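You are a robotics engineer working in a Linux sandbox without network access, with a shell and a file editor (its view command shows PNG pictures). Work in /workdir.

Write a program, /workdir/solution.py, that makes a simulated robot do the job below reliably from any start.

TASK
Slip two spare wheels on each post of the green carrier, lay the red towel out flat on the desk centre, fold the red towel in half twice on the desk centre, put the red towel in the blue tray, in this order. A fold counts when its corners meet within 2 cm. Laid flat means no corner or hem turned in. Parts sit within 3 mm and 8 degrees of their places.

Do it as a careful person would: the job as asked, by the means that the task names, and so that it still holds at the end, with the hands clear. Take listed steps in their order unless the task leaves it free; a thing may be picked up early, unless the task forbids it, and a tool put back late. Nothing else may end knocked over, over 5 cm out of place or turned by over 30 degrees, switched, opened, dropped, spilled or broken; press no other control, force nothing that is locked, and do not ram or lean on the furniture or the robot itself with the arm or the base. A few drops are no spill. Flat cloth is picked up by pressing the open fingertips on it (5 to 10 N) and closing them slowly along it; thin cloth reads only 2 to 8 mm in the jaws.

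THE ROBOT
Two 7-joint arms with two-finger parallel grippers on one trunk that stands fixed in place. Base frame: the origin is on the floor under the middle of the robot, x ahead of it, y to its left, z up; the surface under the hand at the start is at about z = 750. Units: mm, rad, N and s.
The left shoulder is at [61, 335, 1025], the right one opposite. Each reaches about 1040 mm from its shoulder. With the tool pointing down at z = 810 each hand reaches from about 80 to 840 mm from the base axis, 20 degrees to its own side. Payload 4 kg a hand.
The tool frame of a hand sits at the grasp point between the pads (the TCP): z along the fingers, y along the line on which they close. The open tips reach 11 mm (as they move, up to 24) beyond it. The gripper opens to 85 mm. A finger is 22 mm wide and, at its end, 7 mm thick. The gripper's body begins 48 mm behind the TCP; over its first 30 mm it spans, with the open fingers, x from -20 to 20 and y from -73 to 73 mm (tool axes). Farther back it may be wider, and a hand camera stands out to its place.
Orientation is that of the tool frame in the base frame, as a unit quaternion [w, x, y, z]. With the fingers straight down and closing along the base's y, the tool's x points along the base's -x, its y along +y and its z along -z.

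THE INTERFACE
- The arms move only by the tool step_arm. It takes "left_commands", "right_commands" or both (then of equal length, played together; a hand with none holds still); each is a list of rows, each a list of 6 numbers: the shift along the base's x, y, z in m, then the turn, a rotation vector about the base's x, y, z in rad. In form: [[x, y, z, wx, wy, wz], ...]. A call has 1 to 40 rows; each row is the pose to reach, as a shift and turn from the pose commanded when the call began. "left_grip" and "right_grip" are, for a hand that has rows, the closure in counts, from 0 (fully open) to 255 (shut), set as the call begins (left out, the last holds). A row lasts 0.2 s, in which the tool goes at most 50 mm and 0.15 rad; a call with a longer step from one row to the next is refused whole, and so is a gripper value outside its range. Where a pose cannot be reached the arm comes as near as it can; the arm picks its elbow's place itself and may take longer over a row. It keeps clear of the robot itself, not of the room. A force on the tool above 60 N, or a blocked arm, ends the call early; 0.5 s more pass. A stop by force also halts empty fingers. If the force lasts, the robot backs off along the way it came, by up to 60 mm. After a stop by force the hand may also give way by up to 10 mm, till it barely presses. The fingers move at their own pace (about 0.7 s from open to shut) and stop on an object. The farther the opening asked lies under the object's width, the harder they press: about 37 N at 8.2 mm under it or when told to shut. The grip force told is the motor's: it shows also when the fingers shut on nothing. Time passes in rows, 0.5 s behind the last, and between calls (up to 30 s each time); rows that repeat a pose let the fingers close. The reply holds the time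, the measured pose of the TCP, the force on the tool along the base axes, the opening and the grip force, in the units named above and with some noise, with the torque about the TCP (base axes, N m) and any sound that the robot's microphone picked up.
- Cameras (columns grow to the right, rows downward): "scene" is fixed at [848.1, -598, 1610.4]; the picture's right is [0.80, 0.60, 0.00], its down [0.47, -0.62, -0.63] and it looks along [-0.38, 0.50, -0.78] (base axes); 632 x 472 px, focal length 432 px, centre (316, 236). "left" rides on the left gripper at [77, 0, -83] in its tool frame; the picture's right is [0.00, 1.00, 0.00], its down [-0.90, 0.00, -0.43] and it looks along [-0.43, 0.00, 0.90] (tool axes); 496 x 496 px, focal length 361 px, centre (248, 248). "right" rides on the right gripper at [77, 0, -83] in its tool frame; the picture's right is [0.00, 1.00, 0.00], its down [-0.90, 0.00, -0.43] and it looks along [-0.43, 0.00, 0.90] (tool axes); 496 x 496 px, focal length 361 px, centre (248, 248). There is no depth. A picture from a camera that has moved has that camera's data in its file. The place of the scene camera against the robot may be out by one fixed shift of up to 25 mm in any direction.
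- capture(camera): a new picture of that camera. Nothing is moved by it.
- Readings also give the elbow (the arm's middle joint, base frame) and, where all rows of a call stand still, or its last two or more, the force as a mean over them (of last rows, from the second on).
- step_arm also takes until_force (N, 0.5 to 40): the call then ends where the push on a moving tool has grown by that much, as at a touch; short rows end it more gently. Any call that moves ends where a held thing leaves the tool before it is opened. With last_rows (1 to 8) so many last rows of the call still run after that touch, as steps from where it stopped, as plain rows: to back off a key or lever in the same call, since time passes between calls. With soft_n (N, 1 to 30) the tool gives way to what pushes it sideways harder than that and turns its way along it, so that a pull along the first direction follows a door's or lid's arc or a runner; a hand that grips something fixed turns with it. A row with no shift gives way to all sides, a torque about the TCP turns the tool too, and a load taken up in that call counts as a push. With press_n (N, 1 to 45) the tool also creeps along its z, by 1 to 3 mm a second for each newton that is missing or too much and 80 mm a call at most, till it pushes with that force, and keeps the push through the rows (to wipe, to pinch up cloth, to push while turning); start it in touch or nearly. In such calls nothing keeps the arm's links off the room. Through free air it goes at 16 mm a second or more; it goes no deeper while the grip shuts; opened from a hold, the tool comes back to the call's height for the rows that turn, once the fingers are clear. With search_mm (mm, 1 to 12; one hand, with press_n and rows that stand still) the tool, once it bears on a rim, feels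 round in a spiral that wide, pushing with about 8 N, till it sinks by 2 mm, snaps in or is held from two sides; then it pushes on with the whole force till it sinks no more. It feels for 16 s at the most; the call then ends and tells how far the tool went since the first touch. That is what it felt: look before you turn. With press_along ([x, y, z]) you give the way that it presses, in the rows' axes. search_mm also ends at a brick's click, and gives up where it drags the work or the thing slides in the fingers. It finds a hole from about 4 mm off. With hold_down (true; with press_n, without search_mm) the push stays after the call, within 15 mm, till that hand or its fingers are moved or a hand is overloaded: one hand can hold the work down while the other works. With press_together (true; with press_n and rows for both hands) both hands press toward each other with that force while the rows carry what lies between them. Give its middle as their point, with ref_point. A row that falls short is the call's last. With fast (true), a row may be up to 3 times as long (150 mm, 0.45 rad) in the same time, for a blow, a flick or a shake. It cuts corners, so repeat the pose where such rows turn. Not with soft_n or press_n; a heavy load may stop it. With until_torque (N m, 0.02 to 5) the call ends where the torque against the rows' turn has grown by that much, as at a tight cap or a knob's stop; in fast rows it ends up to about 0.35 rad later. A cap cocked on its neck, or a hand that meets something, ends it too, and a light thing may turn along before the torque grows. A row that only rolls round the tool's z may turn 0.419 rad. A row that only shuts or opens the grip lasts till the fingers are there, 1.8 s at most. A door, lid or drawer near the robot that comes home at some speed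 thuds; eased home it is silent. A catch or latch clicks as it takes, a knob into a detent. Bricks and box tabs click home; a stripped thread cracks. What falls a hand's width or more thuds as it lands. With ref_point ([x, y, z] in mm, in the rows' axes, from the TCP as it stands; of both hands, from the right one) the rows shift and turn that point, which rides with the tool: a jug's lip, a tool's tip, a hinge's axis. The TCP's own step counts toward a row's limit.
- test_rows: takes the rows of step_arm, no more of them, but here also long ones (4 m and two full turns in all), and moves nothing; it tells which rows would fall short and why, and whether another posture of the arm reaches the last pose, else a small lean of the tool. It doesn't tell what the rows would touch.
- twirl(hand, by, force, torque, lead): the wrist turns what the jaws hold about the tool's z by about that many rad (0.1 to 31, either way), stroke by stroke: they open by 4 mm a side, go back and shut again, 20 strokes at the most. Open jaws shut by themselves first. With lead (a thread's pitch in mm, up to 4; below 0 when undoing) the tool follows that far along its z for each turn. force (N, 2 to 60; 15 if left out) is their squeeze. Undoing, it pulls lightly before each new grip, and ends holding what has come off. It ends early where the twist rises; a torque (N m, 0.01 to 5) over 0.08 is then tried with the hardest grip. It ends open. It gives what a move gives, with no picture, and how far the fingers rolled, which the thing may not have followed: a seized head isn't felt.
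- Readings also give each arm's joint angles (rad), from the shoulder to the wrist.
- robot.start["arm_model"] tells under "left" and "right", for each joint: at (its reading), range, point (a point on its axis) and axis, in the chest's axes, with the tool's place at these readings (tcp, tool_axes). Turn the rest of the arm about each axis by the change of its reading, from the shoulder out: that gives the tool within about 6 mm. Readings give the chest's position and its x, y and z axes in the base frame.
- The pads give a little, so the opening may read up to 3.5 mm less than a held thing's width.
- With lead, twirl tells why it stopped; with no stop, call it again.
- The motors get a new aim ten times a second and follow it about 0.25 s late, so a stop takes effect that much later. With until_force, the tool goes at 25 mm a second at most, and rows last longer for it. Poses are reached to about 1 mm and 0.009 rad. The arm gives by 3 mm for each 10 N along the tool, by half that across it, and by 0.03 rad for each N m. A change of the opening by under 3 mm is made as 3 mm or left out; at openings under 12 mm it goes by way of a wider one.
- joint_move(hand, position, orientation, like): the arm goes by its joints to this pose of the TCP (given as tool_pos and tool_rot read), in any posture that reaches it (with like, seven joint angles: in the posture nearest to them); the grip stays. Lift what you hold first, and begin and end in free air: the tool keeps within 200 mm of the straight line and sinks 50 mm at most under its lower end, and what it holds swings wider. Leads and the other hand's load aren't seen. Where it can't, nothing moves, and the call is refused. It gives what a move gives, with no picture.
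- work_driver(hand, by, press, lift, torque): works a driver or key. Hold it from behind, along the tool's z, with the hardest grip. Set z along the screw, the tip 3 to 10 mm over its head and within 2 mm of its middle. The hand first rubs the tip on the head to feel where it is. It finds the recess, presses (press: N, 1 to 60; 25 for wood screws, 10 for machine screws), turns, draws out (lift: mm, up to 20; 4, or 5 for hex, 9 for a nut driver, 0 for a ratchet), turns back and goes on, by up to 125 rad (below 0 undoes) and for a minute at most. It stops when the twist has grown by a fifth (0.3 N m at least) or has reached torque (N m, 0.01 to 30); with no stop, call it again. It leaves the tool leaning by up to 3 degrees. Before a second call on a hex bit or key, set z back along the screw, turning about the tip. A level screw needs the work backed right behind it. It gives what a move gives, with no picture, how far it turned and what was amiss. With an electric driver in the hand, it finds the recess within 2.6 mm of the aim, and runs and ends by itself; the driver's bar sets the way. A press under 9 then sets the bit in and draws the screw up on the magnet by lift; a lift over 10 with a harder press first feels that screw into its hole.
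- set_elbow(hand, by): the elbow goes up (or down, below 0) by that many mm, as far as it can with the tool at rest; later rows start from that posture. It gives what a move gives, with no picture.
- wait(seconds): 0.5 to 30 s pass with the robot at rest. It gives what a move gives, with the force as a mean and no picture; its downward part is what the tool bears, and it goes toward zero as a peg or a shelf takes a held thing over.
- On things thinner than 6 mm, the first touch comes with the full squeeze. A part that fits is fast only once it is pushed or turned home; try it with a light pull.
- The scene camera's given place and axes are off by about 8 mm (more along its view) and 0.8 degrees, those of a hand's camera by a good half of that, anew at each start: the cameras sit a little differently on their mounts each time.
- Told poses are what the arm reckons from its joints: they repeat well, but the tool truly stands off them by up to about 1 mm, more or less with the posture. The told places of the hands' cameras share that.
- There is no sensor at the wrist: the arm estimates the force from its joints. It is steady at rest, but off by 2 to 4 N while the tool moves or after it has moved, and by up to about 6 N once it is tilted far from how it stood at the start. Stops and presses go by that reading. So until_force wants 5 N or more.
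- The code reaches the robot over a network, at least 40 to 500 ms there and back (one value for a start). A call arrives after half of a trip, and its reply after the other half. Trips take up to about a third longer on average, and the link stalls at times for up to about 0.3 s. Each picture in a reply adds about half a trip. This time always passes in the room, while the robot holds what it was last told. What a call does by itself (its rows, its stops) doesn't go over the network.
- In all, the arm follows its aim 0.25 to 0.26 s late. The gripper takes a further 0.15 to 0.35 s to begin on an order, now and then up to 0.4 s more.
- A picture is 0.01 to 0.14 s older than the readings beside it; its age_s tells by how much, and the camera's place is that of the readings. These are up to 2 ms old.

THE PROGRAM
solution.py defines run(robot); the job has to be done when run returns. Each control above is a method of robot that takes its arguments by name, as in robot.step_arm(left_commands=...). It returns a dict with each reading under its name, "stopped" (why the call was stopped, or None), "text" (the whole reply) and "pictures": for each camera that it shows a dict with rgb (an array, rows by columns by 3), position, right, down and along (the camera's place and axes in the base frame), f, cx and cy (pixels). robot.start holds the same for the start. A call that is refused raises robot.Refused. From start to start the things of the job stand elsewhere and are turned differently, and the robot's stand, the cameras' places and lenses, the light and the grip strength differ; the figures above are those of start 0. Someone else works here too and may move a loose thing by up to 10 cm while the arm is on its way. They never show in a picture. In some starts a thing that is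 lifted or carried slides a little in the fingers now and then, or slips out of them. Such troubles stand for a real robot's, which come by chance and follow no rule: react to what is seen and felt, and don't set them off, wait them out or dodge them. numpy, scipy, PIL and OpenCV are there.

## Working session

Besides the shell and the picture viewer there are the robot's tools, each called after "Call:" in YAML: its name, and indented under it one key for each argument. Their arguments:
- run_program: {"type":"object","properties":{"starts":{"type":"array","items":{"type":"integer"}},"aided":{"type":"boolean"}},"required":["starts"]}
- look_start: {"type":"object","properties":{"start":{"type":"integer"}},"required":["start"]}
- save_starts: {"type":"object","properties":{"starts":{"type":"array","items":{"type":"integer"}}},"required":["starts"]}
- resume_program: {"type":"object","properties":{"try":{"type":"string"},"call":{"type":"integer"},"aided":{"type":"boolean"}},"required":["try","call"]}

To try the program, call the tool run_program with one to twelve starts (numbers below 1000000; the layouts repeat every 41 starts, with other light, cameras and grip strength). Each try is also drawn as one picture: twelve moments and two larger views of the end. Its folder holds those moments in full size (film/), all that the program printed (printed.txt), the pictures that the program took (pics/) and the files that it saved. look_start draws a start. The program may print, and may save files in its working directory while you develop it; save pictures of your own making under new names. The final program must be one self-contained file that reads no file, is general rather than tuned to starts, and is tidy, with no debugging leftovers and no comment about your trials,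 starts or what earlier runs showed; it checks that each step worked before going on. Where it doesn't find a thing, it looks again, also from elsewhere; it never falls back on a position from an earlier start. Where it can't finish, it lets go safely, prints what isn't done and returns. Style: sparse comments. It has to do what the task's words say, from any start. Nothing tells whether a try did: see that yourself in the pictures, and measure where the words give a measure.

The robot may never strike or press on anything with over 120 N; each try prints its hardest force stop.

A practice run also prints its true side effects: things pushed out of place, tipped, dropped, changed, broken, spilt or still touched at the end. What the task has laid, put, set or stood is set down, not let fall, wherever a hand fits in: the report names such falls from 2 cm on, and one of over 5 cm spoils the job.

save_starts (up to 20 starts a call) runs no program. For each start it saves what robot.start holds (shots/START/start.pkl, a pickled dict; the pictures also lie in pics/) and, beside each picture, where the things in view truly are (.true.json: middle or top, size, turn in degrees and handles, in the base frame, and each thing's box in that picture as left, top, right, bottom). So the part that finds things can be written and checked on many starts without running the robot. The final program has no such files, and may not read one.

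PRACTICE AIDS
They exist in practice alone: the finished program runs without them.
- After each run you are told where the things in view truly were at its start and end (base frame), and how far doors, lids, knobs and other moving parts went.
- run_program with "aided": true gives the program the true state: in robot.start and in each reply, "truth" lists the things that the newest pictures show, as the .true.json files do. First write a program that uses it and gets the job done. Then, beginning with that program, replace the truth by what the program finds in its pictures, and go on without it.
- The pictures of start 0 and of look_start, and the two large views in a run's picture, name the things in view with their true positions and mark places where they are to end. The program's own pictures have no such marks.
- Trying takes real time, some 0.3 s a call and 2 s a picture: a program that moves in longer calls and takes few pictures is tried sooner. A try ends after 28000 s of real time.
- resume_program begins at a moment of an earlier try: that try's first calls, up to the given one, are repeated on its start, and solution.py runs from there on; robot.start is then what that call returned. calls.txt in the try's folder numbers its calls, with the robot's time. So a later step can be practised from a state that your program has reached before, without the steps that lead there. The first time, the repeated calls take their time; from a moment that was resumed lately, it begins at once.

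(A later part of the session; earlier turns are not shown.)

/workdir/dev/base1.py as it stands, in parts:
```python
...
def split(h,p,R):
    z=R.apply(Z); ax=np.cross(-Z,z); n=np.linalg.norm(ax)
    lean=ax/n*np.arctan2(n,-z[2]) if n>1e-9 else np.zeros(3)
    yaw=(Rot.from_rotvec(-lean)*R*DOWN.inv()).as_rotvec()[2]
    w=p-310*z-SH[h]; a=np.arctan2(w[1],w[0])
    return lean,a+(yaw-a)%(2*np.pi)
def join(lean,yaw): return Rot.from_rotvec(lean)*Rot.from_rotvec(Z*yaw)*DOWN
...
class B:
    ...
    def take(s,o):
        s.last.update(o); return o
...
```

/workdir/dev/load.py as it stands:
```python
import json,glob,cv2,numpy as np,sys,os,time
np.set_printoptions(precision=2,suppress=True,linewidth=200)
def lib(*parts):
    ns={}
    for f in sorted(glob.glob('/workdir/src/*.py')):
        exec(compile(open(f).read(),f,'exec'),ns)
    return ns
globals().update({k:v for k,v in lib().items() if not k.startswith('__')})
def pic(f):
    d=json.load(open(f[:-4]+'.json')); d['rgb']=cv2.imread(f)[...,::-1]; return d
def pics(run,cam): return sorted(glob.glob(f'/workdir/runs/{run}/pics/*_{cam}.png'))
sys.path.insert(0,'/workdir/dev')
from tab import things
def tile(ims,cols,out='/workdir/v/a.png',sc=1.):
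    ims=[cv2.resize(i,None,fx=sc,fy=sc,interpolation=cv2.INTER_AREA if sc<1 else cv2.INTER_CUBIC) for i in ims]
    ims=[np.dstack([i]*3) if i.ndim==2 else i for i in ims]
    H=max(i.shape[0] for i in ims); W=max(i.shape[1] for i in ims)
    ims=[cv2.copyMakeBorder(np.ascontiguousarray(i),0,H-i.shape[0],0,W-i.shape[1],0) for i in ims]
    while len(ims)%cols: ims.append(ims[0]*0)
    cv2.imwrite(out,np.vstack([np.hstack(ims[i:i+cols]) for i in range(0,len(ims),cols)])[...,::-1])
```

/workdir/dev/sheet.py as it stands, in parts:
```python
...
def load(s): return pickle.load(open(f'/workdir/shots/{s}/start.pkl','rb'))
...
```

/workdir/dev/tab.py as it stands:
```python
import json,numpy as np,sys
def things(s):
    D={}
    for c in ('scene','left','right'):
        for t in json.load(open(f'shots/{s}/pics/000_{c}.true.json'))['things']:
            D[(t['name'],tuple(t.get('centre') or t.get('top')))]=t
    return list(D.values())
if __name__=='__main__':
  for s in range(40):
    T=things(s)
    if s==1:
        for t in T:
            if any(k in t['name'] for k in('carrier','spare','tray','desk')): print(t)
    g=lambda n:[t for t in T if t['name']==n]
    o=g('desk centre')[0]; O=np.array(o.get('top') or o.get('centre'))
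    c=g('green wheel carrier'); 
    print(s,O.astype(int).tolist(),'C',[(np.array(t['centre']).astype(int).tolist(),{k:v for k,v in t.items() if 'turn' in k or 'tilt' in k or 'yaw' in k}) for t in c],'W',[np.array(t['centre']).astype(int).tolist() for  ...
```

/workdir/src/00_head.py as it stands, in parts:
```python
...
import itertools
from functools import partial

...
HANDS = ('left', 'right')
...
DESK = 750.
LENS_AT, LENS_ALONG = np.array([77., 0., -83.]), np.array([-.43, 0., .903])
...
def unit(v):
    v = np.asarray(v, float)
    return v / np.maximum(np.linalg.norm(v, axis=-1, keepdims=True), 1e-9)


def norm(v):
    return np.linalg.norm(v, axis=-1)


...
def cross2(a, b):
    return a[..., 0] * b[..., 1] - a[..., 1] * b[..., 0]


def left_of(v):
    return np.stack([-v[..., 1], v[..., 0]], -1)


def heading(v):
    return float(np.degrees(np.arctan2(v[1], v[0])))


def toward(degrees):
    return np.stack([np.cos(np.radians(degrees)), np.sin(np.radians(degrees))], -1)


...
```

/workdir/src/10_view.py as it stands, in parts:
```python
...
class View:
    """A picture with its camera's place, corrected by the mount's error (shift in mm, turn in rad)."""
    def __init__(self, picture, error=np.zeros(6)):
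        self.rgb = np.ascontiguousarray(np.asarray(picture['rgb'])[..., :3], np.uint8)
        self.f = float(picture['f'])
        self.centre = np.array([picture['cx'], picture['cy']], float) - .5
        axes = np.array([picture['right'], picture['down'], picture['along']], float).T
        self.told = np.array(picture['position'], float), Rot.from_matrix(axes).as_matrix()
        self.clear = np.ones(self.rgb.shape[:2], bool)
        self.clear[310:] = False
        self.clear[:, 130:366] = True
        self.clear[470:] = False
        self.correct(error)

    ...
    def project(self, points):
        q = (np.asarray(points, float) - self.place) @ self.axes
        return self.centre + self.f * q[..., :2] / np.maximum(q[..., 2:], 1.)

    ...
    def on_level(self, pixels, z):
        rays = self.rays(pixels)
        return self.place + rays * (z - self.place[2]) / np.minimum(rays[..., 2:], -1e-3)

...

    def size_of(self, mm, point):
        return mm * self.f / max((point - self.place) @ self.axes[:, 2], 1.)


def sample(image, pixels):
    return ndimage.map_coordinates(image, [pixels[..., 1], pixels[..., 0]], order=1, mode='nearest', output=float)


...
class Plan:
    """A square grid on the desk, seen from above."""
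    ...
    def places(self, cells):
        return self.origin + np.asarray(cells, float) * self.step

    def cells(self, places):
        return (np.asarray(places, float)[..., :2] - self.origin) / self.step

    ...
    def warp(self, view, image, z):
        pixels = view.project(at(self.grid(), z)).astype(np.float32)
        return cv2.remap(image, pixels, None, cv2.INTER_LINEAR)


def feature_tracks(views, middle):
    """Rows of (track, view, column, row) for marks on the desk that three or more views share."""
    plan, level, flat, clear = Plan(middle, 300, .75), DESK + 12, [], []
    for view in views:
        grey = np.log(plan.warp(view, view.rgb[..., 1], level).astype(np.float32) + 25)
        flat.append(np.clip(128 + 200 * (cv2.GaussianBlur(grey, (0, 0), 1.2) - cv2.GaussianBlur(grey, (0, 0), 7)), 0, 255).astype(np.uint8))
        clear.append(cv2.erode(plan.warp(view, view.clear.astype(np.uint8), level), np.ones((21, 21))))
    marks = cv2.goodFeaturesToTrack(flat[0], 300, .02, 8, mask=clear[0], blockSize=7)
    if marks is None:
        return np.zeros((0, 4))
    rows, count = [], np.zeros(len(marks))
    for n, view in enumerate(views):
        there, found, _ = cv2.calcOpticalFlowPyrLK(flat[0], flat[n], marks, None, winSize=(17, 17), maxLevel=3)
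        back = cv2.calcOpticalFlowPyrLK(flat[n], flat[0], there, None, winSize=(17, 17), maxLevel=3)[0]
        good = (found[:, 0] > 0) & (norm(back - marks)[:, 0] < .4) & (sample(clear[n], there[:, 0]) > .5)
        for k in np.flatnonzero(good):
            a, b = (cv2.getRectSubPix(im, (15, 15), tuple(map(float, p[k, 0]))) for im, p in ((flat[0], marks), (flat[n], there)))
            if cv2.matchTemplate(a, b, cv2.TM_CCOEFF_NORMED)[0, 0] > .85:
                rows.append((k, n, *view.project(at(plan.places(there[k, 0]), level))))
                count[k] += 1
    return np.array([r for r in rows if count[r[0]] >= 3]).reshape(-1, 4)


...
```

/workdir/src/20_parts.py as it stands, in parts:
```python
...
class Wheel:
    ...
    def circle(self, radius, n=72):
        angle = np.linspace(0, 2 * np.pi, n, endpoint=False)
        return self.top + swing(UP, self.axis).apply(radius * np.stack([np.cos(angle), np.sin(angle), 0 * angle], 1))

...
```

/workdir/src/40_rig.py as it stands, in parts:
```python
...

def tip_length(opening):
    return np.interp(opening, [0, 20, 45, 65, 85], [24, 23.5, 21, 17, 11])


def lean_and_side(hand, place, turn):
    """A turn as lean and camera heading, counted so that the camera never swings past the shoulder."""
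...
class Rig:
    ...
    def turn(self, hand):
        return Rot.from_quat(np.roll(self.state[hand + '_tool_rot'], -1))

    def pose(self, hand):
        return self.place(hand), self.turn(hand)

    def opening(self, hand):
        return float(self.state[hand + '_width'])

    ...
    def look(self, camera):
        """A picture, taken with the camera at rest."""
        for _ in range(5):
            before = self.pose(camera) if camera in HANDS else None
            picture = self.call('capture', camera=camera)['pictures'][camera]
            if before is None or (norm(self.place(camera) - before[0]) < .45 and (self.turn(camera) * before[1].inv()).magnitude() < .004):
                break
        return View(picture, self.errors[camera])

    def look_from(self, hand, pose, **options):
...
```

```bash
cd /workdir && cat > src/05_log.py <<'E'
np.set_printoptions(precision=2, suppress=True, linewidth=200)


def LOG(*a):
    import re
    with open('log.txt', 'a') as f:
        print(re.sub(r'(\.\d\d)\d+', r'\1', ' '.join(str(x) for x in a).replace('array', '').replace('np.float64', '')), file=f)


E
python - <<'E'
s=open('/workdir/src/10_view.py').read()
s=s.replace("""        self.clear[310:] = False
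        self.clear[:, 130:366] = True
        self.clear[470:] = False
""","")
s=s.replace("self.clear = np.ones(self.rgb.shape[:2], bool)","self.clear = np.ones(self.rgb.shape[:2], np.uint8)").replace("view.clear.astype(np.uint8)","view.clear")
s=s.replace('''    def size_of(self''','''    def hide_fingers(self, place, turn, opening):
        gap = opening / 2 - 1.5
        for side in (-1, 1):
            for box in (((-13, 13), (gap, gap + 11), (-30, tip_length(opening) + 2)), ((-21, 21), (gap, gap + 32), (-55, -22)),
                        ((-21, 21), (0, 75), (-60, -47))):
                corners = place + turn.apply(np.array(list(itertools.product(*box))) * [1, side, 1])
                cv2.fillConvexPoly(self.clear, cv2.convexHull(self.project(corners).clip(-3000, 3000).astype(np.int32)), 0)

    def size_of(self''')
open('/workdir/src/10_view.py','w').write(s)
s=open('/workdir/src/40_rig.py').read()
s=s.replace('''def tip_length(opening):
    return np.interp(opening, [0, 20, 45, 65, 85], [24, 23.5, 21, 17, 11])


''','')
s=s.replace("""        return View(picture, self.errors[camera])
""","""        view = View(picture, self.errors[camera])
        if camera in HANDS:
            view.hide_fingers(*self.pose(camera), self.opening(camera))
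        LOG('  look', camera, self.state['clock'], [(t['own_corners'], t['lies_open'], t['top_z']) for t in self.state.get('truth', []) if t['name'] == 'red towel'])
        return view
""")
open('/workdir/src/40_rig.py','w').write(s)
s=open('/workdir/src/00_head.py').read()
s+='''def tip_length(opening):
    return np.interp(opening, [0, 20, 45, 65, 85], [24, 23.5, 21, 17, 11])


'''
open('/workdir/src/00_head.py','w').write(s)
E
cat > src/30_cloth.py <<'E'
# ---------------------------------------------------------------- desk, tray and towel in pictures

HEM, SIDE = 280., 390.
TRAY = np.array([260., 200.])


def disc(radius):
    return cv2.getStructuringElement(cv2.MORPH_ELLIPSE, (2 * int(radius) + 1,) * 2)


def largest_patch(mask):
    outlines = cv2.findContours(mask.astype(np.uint8), cv2.RETR_EXTERNAL, cv2.CHAIN_APPROX_NONE)[0]
    return max(outlines, key=cv2.contourArea)[:, 0] if outlines else np.zeros((0, 2), np.int32)


def fit_line(points):
    line = cv2.fitLine(np.asarray(points, np.float32), cv2.DIST_HUBER, 0, .01, .01).ravel().astype(float)
    return line[2:], line[:2]


def meet(first, second):
    (p, a), (q, b) = first, second
    return p + a * cross2(q - p, b) / (cross2(a, b) or 1e-9)


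def front_edge(view, middle):
    """A point on the desk's front edge and the direction away from the robot, or None."""
    plan = Plan(middle, 480, 2.)
    seen = cv2.erode(plan.warp(view, view.clear, DESK), disc(4)) > 0
    blue = cv2.GaussianBlur(plan.warp(view, view.rgb[..., 2], DESK), (0, 0), 1)
    top = largest_patch(cv2.morphologyEx((seen & (blue > .6 * np.percentile(blue[seen], 70))).astype(np.uint8), cv2.MORPH_OPEN, disc(3)))
    points = plan.places(top[ndimage.binary_erosion(seen, iterations=3)[top[:, 1], top[:, 0]]])
    best = 60, None, None
    for away in toward(np.arange(-80, 81, .5) + heading(middle)):
        depth = points @ away
        near = depth < np.percentile(plan.places(top) @ away, .5) + 5
        if near.sum() > best[0]:
            best = near.sum(), near, away
    if best[1] is None:
        return None
    point, along = fit_line(points[best[1]])
    return point, left_of(along) * np.sign(left_of(along) @ best[2])


def spot_tray(view):
    """The tray's middle and long direction, or None unless it is wholly in view."""
    red, green, blue = cv2.split(cv2.GaussianBlur(view.rgb.astype(np.float32), (0, 0), 1))
    mask = cv2.morphologyEx((blue - red > .12 * blue + 4).astype(np.uint8), cv2.MORPH_OPEN, disc(1))
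    for outline in cv2.findContours(mask, cv2.RETR_EXTERNAL, cv2.CHAIN_APPROX_NONE)[0]:
        if len(outline) > 150:
            middle, (a, b), angle = cv2.minAreaRect(view.on_level(outline[:, 0], DESK + 28)[:, :2].astype(np.float32))
            if np.all(abs([max(a, b), min(a, b)] - TRAY - 10) < 25):
                return np.array(middle), toward(angle + 90 * (a < b))
    return None


def redness(view):
    red, green, blue = cv2.split(cv2.GaussianBlur(view.rgb.astype(np.float32), (0, 0), .6))
    return (red - green) / (red + 12) - .8 * np.maximum(green - blue, 0) / (red + 12)


class Towel:
    """The towel's outline on the desk, counter-clockwise in steps of 2 mm, and its stripes."""

    def __init__(self, view, middle, level=DESK + 3):
        self.plan = plan = Plan(middle, 420, 1.)
        red = plan.warp(view, redness(view), level) > .27
        red = cv2.morphologyEx(red.astype(np.uint8), cv2.MORPH_OPEN, disc(2))
        outline = largest_patch(cv2.morphologyEx(red, cv2.MORPH_CLOSE, disc(17)))
        self.mask = cv2.fillPoly(np.zeros_like(red), [outline], 1) if len(outline) else 0 * red
        self.area = float(self.mask.sum())
        self.found = self.area > 6000
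        if not self.found:
            return
        self.light = plan.warp(view, view.rgb[..., 0], level).astype(np.float32)
        green = plan.warp(view, view.rgb[..., 1], level)
        stripes = (self.mask > red) & (green > 1.5 * np.median(green[red > 0]))
        self.stripes = cv2.morphologyEx(stripes.astype(np.uint8), cv2.MORPH_OPEN, disc(3))
        self.whole = not (cv2.dilate(self.mask, disc(4)) > plan.warp(view, view.clear, level)).any()
        self.middle = plan.places(np.argwhere(self.mask).mean(0)[::-1])
        points = ndimage.gaussian_filter1d(plan.places(outline), 1.5, axis=0, mode='wrap')
        if cross2(points, np.roll(points, -1, 0)).sum() < 0:
            points = points[::-1]
        run = np.append(0, np.cumsum(norm(np.diff(points, axis=0))))
        self.outline = np.stack([np.interp(np.arange(0, run[-1], 2), run, p) for p in points.T], 1)
        self.to_stripe = cv2.distanceTransform(1 - self.stripes, cv2.DIST_L2, 3)

    def value(self, image, places):
        return sample(image, self.plan.cells(places))

    def bend(self, span):
        """By how many degrees the outline turns left within span mm of each of its points."""
        back, ahead = self.outline - np.roll(self.outline, span // 2, 0), np.roll(self.outline, -span // 2, 0) - self.outline
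        return np.degrees(np.arctan2(cross2(back, ahead), (back * ahead).sum(1)))

    def tips(self):
        """The outline's points that may be corners, each with a score of about 1 for a true one."""
        sharp, mid, wide = self.bend(8), self.bend(20), self.bend(44)
        peaks = np.flatnonzero((mid == ndimage.maximum_filter1d(mid, 21, mode='wrap')) & (mid > 22))
        shade = np.hypot(*np.gradient(cv2.GaussianBlur(np.log(self.light + 10), (0, 0), 1.5)))
        tips = []
        for i in peaks:
            point, edges = self.outline[i], unit(self.outline.take([i - 12, i + 12], 0, mode='wrap') - self.outline[i])
            inward = unit(left_of(edges[1] - edges[0]))
            patch = point + (np.arange(14, 46, 4)[:, None, None] * toward(heading(inward) + np.arange(-24, 25, 8))).reshape(-1, 2)
            traits = np.array([sharp.take(range(i - 2, i + 3), mode='wrap').max(), mid[i], wide[i],
                               self.value(self.to_stripe, point[None])[0], 100 * self.value(shade, patch).mean()])
            score = (np.clip((traits[0] - 25) / 35, 0, 1) + 2 * np.exp(-((traits[1] - 85) / 30) ** 2) + np.exp(-((traits[2] - 88) / 30) ** 2)
                     + np.clip((traits[3] - 20) / 40, 0, 1) + np.clip(1.5 - traits[4] / 1.5, 0, 1)) / 6
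            tips.append(Tip(i, point, inward, score, traits))
        return tips

    def hem_score(self, a, b):
        """How much the outline from tip a to tip b looks like a short hem."""
        way = self.outline.take(range(a.index, b.index + len(self.outline) * (b.index < a.index)), 0, mode='wrap')
        length, gap = 2 * len(way), self.value(self.to_stripe, way)
        return (np.interp(length, [100, 200, 255, 295, 340, 420], [0, .6, 1, 1, .4, 0])
                * np.interp(np.percentile(gap, 5), [3, 15, 50], [.15, .6, 1]))

    def quad(self):
        """The four corners, counter-clockwise, of the straight sides that fit the outline best."""
        corners = cv2.boxPoints(cv2.minAreaRect(self.outline.astype(np.float32))).astype(float)
        if cross2(corners[1] - corners[0], corners[2] - corners[1]) < 0:
            corners = corners[::-1]
        for _ in range(2):
            sides = np.roll(corners, -1, 0) - corners
            nearest = abs(cross2(unit(sides), self.outline[:, None] - corners)).argmin(1)
            if np.bincount(nearest, minlength=4).min() < 10:
                break
            lines = [fit_line(self.outline[nearest == k]) for k in range(4)]
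            corners = np.array([meet(lines[k - 1], lines[k]) for k in range(4)])
        return corners

    def corner_near(self, guess, ahead, back):
        """Where the edges that run from about guess in these two directions meet."""
        lines = []
        for along in (ahead, back):
            offset = self.outline - guess
            on = (abs(offset @ along - 34) < 26) & (abs(cross2(along, offset)) < 16)
            if on.sum() < 8:
                return guess
            point, direction = fit_line(self.outline[on])
            lines.append((point, direction if abs(direction @ along) > .95 else along))
        return meet(*lines)

    def corners(self):
        quad = self.quad()
        return np.array([self.corner_near(quad[k], unit(quad[(k + 1) % 4] - quad[k]), unit(quad[k - 1] - quad[k])) for k in range(4)])

    def flaws(self):
        """How far the towel is from lying flat: 1 or less counts as flat."""
        corners = self.corners()
        sides = np.sort(norm(np.roll(corners, -1, 0) - corners))
        missing = [norm(self.outline - corner).min() for corner in corners]
        LOG('flaws', sides, missing, self.area / (HEM * SIDE))
        return max(abs(sides - [HEM, HEM, SIDE, SIDE]).max() / 16, max(missing) / 7, (1 - self.area / (HEM * SIDE)) / .05)


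Tip = namedtuple('Tip', 'index point inward score traits')


E
sed -i 's/^from functools import partial/from collections import namedtuple\nfrom functools import partial/' src/00_head.py
cat >> dev/load.py <<'E'
def toolpose(v):
    place,axes=v.told
    M=np.array([[0,1,0],[-.903,0,-.43],[-.43,0,.903]]).T
    R=Rot.from_matrix(axes@np.linalg.inv(M)); return place-R.apply(LENS_AT),R
def hview(f,e=np.zeros(6),w=85):
    v=View(pic(f),e); v.hide_fingers(*toolpose(v),w); return v
def drawtowel(v,t,truth=None,half=260,extra=()):
    im=t.plan.warp(v,v.rgb,753).copy(); P=lambda p:tuple(np.round(t.plan.cells(p)).astype(int))
    im[(t.plan.warp(v,v.clear,753)==0)]//=2
    if not t.found: return im
    cv2.polylines(im,[np.round(t.plan.cells(t.outline)).astype(np.int32)],True,(0,160,255),1)
    im[t.stripes>0]=(im[t.stripes>0]*[.6,1,1]).astype(np.uint8)
    for k in t.tips(): cv2.circle(im,P(k.point),int(2+10*k.score),(0,200,0),1)
    if truth is not None:
        for c in truth: cv2.circle(im,P(np.array(c)),4,(0,0,255),-1)
    for a,b,c in extra: cv2.line(im,P(a),P(b),c,2)
    c=np.round(t.plan.cells(t.middle)); im=cv2.getRectSubPix(im,(2*half,2*half),(float(c[0]),float(c[1])))
    return np.ascontiguousarray(im.transpose(1,0,2)[::-1,::-1])
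E
cat > dev/t_tw.py <<'E'
from load import *
ims=[]
for s in (1,5,11,13,14,23):
    T=things(s); tw=[t for t in T if t['name']=='red towel'][0]; O=[t for t in T if t['name']=='desk centre'][0]; tr=[t for t in T if t['name']=='pit tray'][0]
    e=np.load(f'/workdir/dev/mount{s}.npy')
    v=hview(pics(f'023_start{s}','right')[9],e)
    m=np.array(tw['centre'][:2]); t0=time.time(); t=Towel(v,m); t0=time.time()-t0
    fe=front_edge(v,m)
    print(s,'%.2fs'%t0,t.whole,t.area,None if fe is None else ((np.array(O['top'][:2])-fe[0])@fe[1],heading(fe[1])),spot_tray(v),tr['top'],tr['yaw'])
    ims.append(drawtowel(v,t,tw['own_corners'],200))
    for f in pics(f'023_start{s}','left')[1:2]:
        v=hview(f); print('   ',spot_tray(v)); ims.append(drawtowel(v,Towel(v,m),tw['own_corners'],200))
tile(ims,4,sc=1.1)
E
cd dev && python t_tw.py
```

```text
Traceback (most recent call last):
  File "/workdir/dev/t_tw.py", line 4, in <module>
    T=things(s); tw=[t for t in T if t['name']=='red towel'][0]; O=[t for t in T if t['name']=='desk centre'][0]; tr=[t for t in T if t['name']=='pit tray'][0]
  File "/workdir/dev/tab.py", line 5, in things
    for t in json.load(open(f'shots/{s}/pics/000_{c}.true.json'))['things']:
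                       ~~~~^^^^^^^^^^^^^^^^^^^^^^^^^^^^^^^^^^^^^
FileNotFoundError: [Errno 2] No such file or directory: 'shots/1/pics/000_scene.true.json'
```

View /workdir/v/a.png

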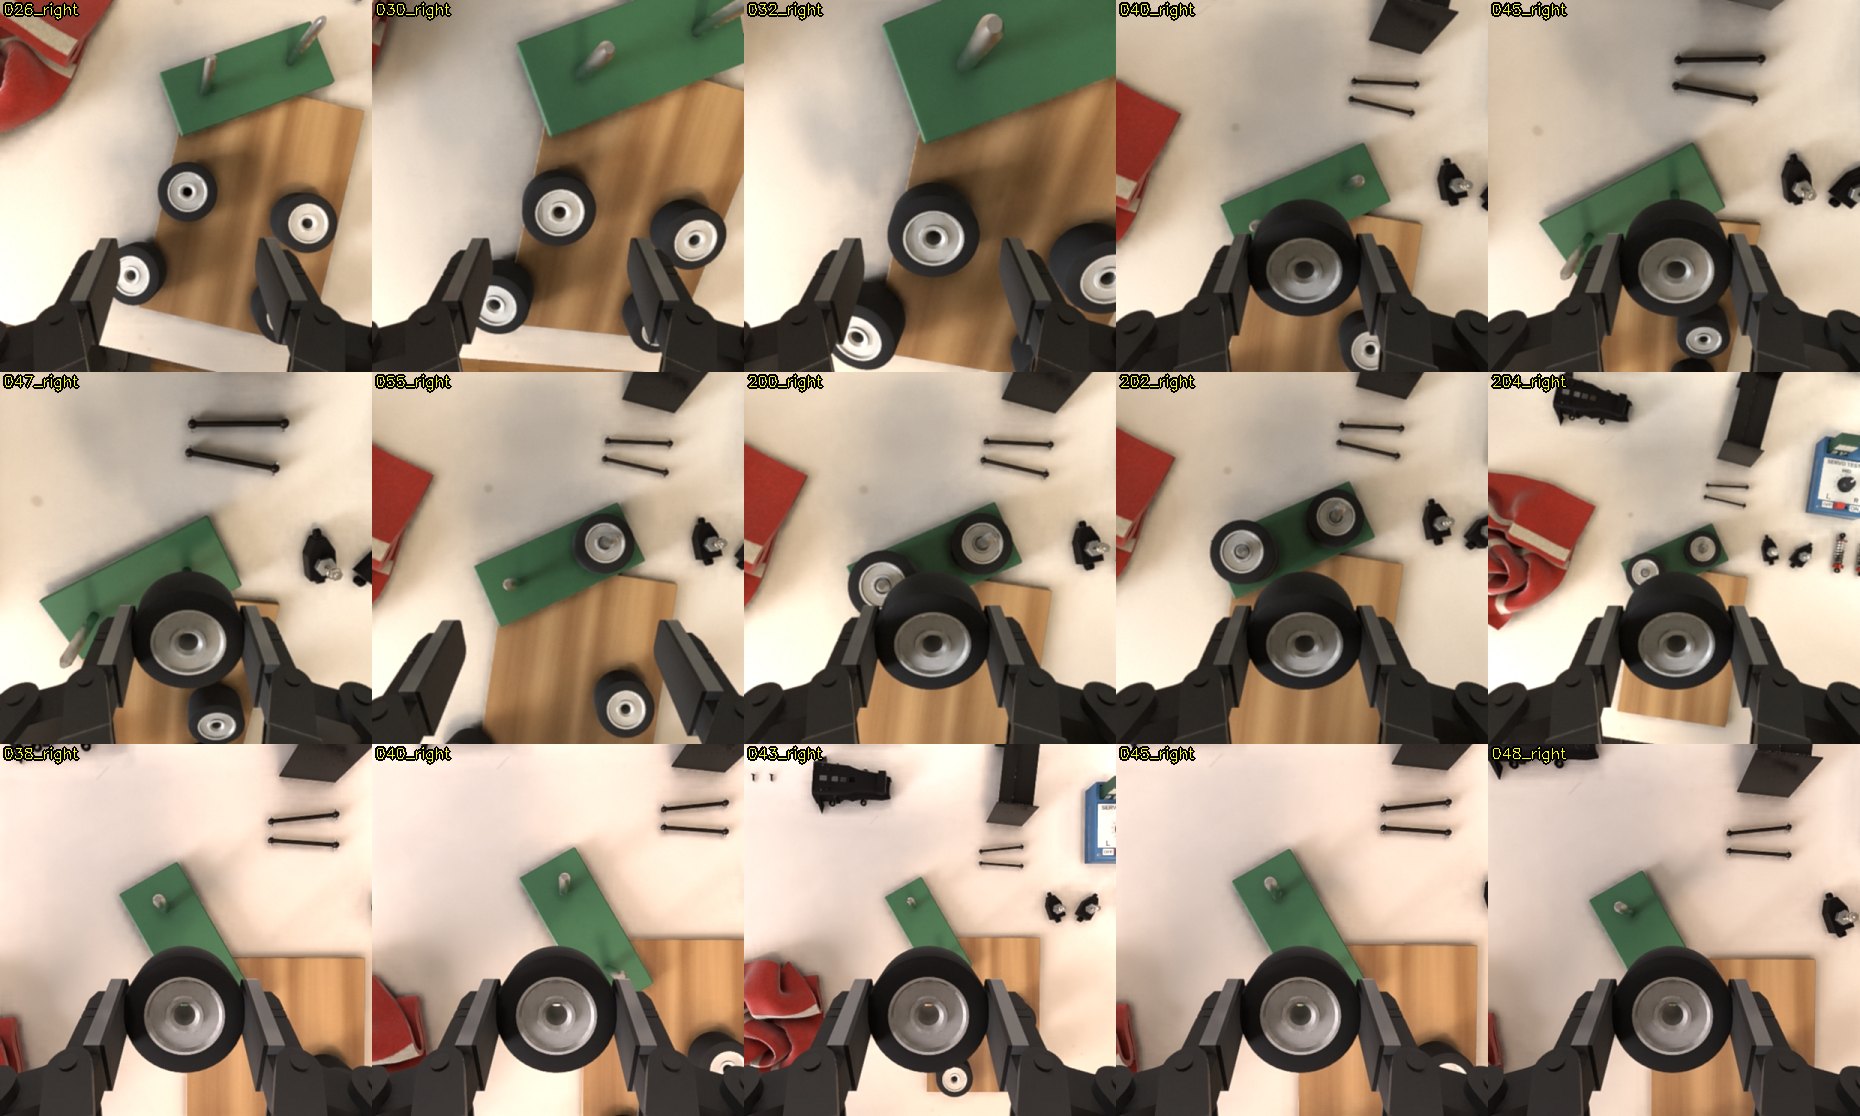

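```bash
cd /workdir && ls && wc -l src/* && cat src/00_head.py src/05_log.py src/10_view.py
```

```text
dev
pics
runs
shots
solution.py
src
start0
v
   65 src/00_head.py
    9 src/05_log.py
  128 src/10_view.py
  226 src/20_parts.py
  161 src/30_cloth.py
  164 src/40_rig.py
  192 src/50_wheels.py
  945 total
"""Mounts four wheels on the carrier, then flattens the towel, folds it twice and puts it in the tray."""
import itertools
from collections import namedtuple
from functools import partial

import cv2
import numpy as np
from scipy import ndimage
from scipy.optimize import least_squares
from scipy.spatial.transform import Rotation as Rot

HANDS = ('left', 'right')
SHOULDER = {'left': np.array([61., 335., 1025.]), 'right': np.array([61., -335., 1025.])}
UP = np.array([0., 0., 1.])
DESK = 750.
LENS_AT, LENS_ALONG = np.array([77., 0., -83.]), np.array([-.43, 0., .903])


class GiveUp(Exception):
    """A step could not be finished."""


def unit(v):
    v = np.asarray(v, float)
    return v / np.maximum(np.linalg.norm(v, axis=-1, keepdims=True), 1e-9)


def norm(v):
    return np.linalg.norm(v, axis=-1)


def at(xy, z):
    xy = np.asarray(xy, float)[..., :2]
    return np.concatenate([xy, np.broadcast_to(z, xy.shape[:-1])[..., None]], -1)


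def cross2(a, b):
    return a[..., 0] * b[..., 1] - a[..., 1] * b[..., 0]


def left_of(v):
    return np.stack([-v[..., 1], v[..., 0]], -1)


def heading(v):
    return float(np.degrees(np.arctan2(v[1], v[0])))


def toward(degrees):
    return np.stack([np.cos(np.radians(degrees)), np.sin(np.radians(degrees))], -1)


def between(a, b):
    return float(np.degrees(np.arccos(np.clip(unit(a) @ unit(b), -1, 1))))


def swing(a, b):
    """The shortest rotation that takes direction a to direction b."""
    return Rot.from_rotvec(unit(np.cross(a, b)) * np.radians(between(a, b)))


def tip_length(opening):
    return np.interp(opening, [0, 20, 45, 65, 85], [24, 23.5, 21, 17, 11])


np.set_printoptions(precision=2, suppress=True, linewidth=200)


def LOG(*a):
    import re
    with open('log.txt', 'a') as f:
        print(re.sub(r'(\.\d\d)\d+', r'\1', ' '.join(str(x) for x in a).replace('array', '').replace('np.float64', '')), file=f)


# ---------------------------------------------------------------- cameras

class View:
    """A picture with its camera's place, corrected by the mount's error (shift in mm, turn in rad)."""

    def __init__(self, picture, error=np.zeros(6)):
        self.rgb = np.ascontiguousarray(np.asarray(picture['rgb'])[..., :3], np.uint8)
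        self.f = float(picture['f'])
        self.centre = np.array([picture['cx'], picture['cy']], float) - .5
        axes = np.array([picture['right'], picture['down'], picture['along']], float).T
        self.told = np.array(picture['position'], float), Rot.from_matrix(axes).as_matrix()
        self.clear = np.ones(self.rgb.shape[:2], np.uint8)
        self.correct(error)

    def correct(self, error):
        place, axes = self.told
        self.place = place + axes @ error[:3]
        self.axes = axes @ Rot.from_rotvec(error[3:]).as_matrix()

    def project(self, points):
        q = (np.asarray(points, float) - self.place) @ self.axes
        return self.centre + self.f * q[..., :2] / np.maximum(q[..., 2:], 1.)

    def rays(self, pixels):
        return unit(at((np.asarray(pixels, float) - self.centre) / self.f, 1.) @ self.axes.T)

    def on_level(self, pixels, z):
        rays = self.rays(pixels)
        return self.place + rays * (z - self.place[2]) / np.minimum(rays[..., 2:], -1e-3)

    def inside(self, pixels, margin=3):
        size = np.array(self.rgb.shape[1::-1])
        return np.all((pixels >= margin) & (pixels <= size - 1 - margin), -1)

    def hide_fingers(self, place, turn, opening):
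        gap = opening / 2 - 1.5
        for side in (-1, 1):
            for box in (((-13, 13), (gap, gap + 11), (-30, tip_length(opening) + 2)), ((-21, 21), (gap, gap + 32), (-55, -22)),
                        ((-21, 21), (0, 75), (-60, -47))):
                corners = place + turn.apply(np.array(list(itertools.product(*box))) * [1, side, 1])
                cv2.fillConvexPoly(self.clear, cv2.convexHull(self.project(corners).clip(-3000, 3000).astype(np.int32)), 0)

    def size_of(self, mm, point):
        return mm * self.f / max((point - self.place) @ self.axes[:, 2], 1.)


def sample(image, pixels):
    return ndimage.map_coordinates(image, [pixels[..., 1], pixels[..., 0]], order=1, mode='nearest', output=float)


def triangulate(places, rays, track):
    across = np.eye(3) - rays[:, :, None] * rays[:, None, :]
    a, b = np.zeros((track.max() + 1, 3, 3)), np.zeros((track.max() + 1, 3))
    np.add.at(a, track, across)
    np.add.at(b, track, np.einsum('nij,nj->ni', across, places))
    return np.linalg.solve(a + 1e-9 * np.eye(3), b[..., None])[..., 0]


class Plan:
    """A square grid on the desk, seen from above."""

    def __init__(self, middle, half, step=1.):
        self.origin, self.step, self.n = np.asarray(middle, float)[:2] - half, step, int(2 * half / step)

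    def places(self, cells):
        return self.origin + np.asarray(cells, float) * self.step

    def cells(self, places):
        return (np.asarray(places, float)[..., :2] - self.origin) / self.step

    def grid(self):
        return self.places(np.stack(np.meshgrid(np.arange(self.n), np.arange(self.n)), -1))

    def warp(self, view, image, z):
        pixels = view.project(at(self.grid(), z)).astype(np.float32)
        return cv2.remap(image, pixels, None, cv2.INTER_LINEAR)


def feature_tracks(views, middle):
    """Rows of (track, view, column, row) for marks on the desk that three or more views share."""
    plan, level, flat, clear = Plan(middle, 300, .75), DESK + 12, [], []
    for view in views:
        grey = np.log(plan.warp(view, view.rgb[..., 1], level).astype(np.float32) + 25)
        flat.append(np.clip(128 + 200 * (cv2.GaussianBlur(grey, (0, 0), 1.2) - cv2.GaussianBlur(grey, (0, 0), 7)), 0, 255).astype(np.uint8))
        clear.append(cv2.erode(plan.warp(view, view.clear, level), np.ones((21, 21))))
    marks = cv2.goodFeaturesToTrack(flat[0], 300, .02, 8, mask=clear[0], blockSize=7)
    if marks is None:
        return np.zeros((0, 4))
    rows, count = [], np.zeros(len(marks))
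    for n, view in enumerate(views):
        there, found, _ = cv2.calcOpticalFlowPyrLK(flat[0], flat[n], marks, None, winSize=(17, 17), maxLevel=3)
        back = cv2.calcOpticalFlowPyrLK(flat[n], flat[0], there, None, winSize=(17, 17), maxLevel=3)[0]
        good = (found[:, 0] > 0) & (norm(back - marks)[:, 0] < .4) & (sample(clear[n], there[:, 0]) > .5)
        for k in np.flatnonzero(good):
            a, b = (cv2.getRectSubPix(im, (15, 15), tuple(map(float, p[k, 0]))) for im, p in ((flat[0], marks), (flat[n], there)))
            if cv2.matchTemplate(a, b, cv2.TM_CCOEFF_NORMED)[0, 0] > .85:
                rows.append((k, n, *view.project(at(plan.places(there[k, 0]), level))))
                count[k] += 1
    return np.array([r for r in rows if count[r[0]] >= 3]).reshape(-1, 4)


def mount_error(own, middle, trusted=()):
    """The error of a hand camera's mount that makes its views agree, also with the trusted ones; or None."""
    views = [*trusted, *own]
    rows = feature_tracks(views, middle)

    def misses(error):
        places, rays, seen = np.zeros((len(rows), 3)), np.zeros((len(rows), 3)), np.zeros((len(rows), 2))
        for view in own:
            view.correct(error)
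        for n, view in enumerate(views):
            places[index == n], rays[index == n] = view.place, view.rays(rows[index == n, 2:])
        points = triangulate(places, rays, track)[track]
        for n, view in enumerate(views):
            seen[index == n] = view.project(points[index == n])
        return seen - rows[:, 2:]

    error, spread = np.zeros(6), np.array([5, 5, 5, .005, .005, .005])
    for limit in (3., 1.5, 1., 1.):
        if len(set(rows[:, 0])) < 12:
            return None
        track, index = np.unique(rows[:, 0], return_inverse=True)[1], rows[:, 1]
        error = least_squares(lambda e: np.append(misses(e), .4 * e / spread), error, x_scale=spread,
                              loss='cauchy', f_scale=limit / 2).x
        rows = rows[~np.isin(track, track[norm(misses(error)) > limit])]
    return error
```

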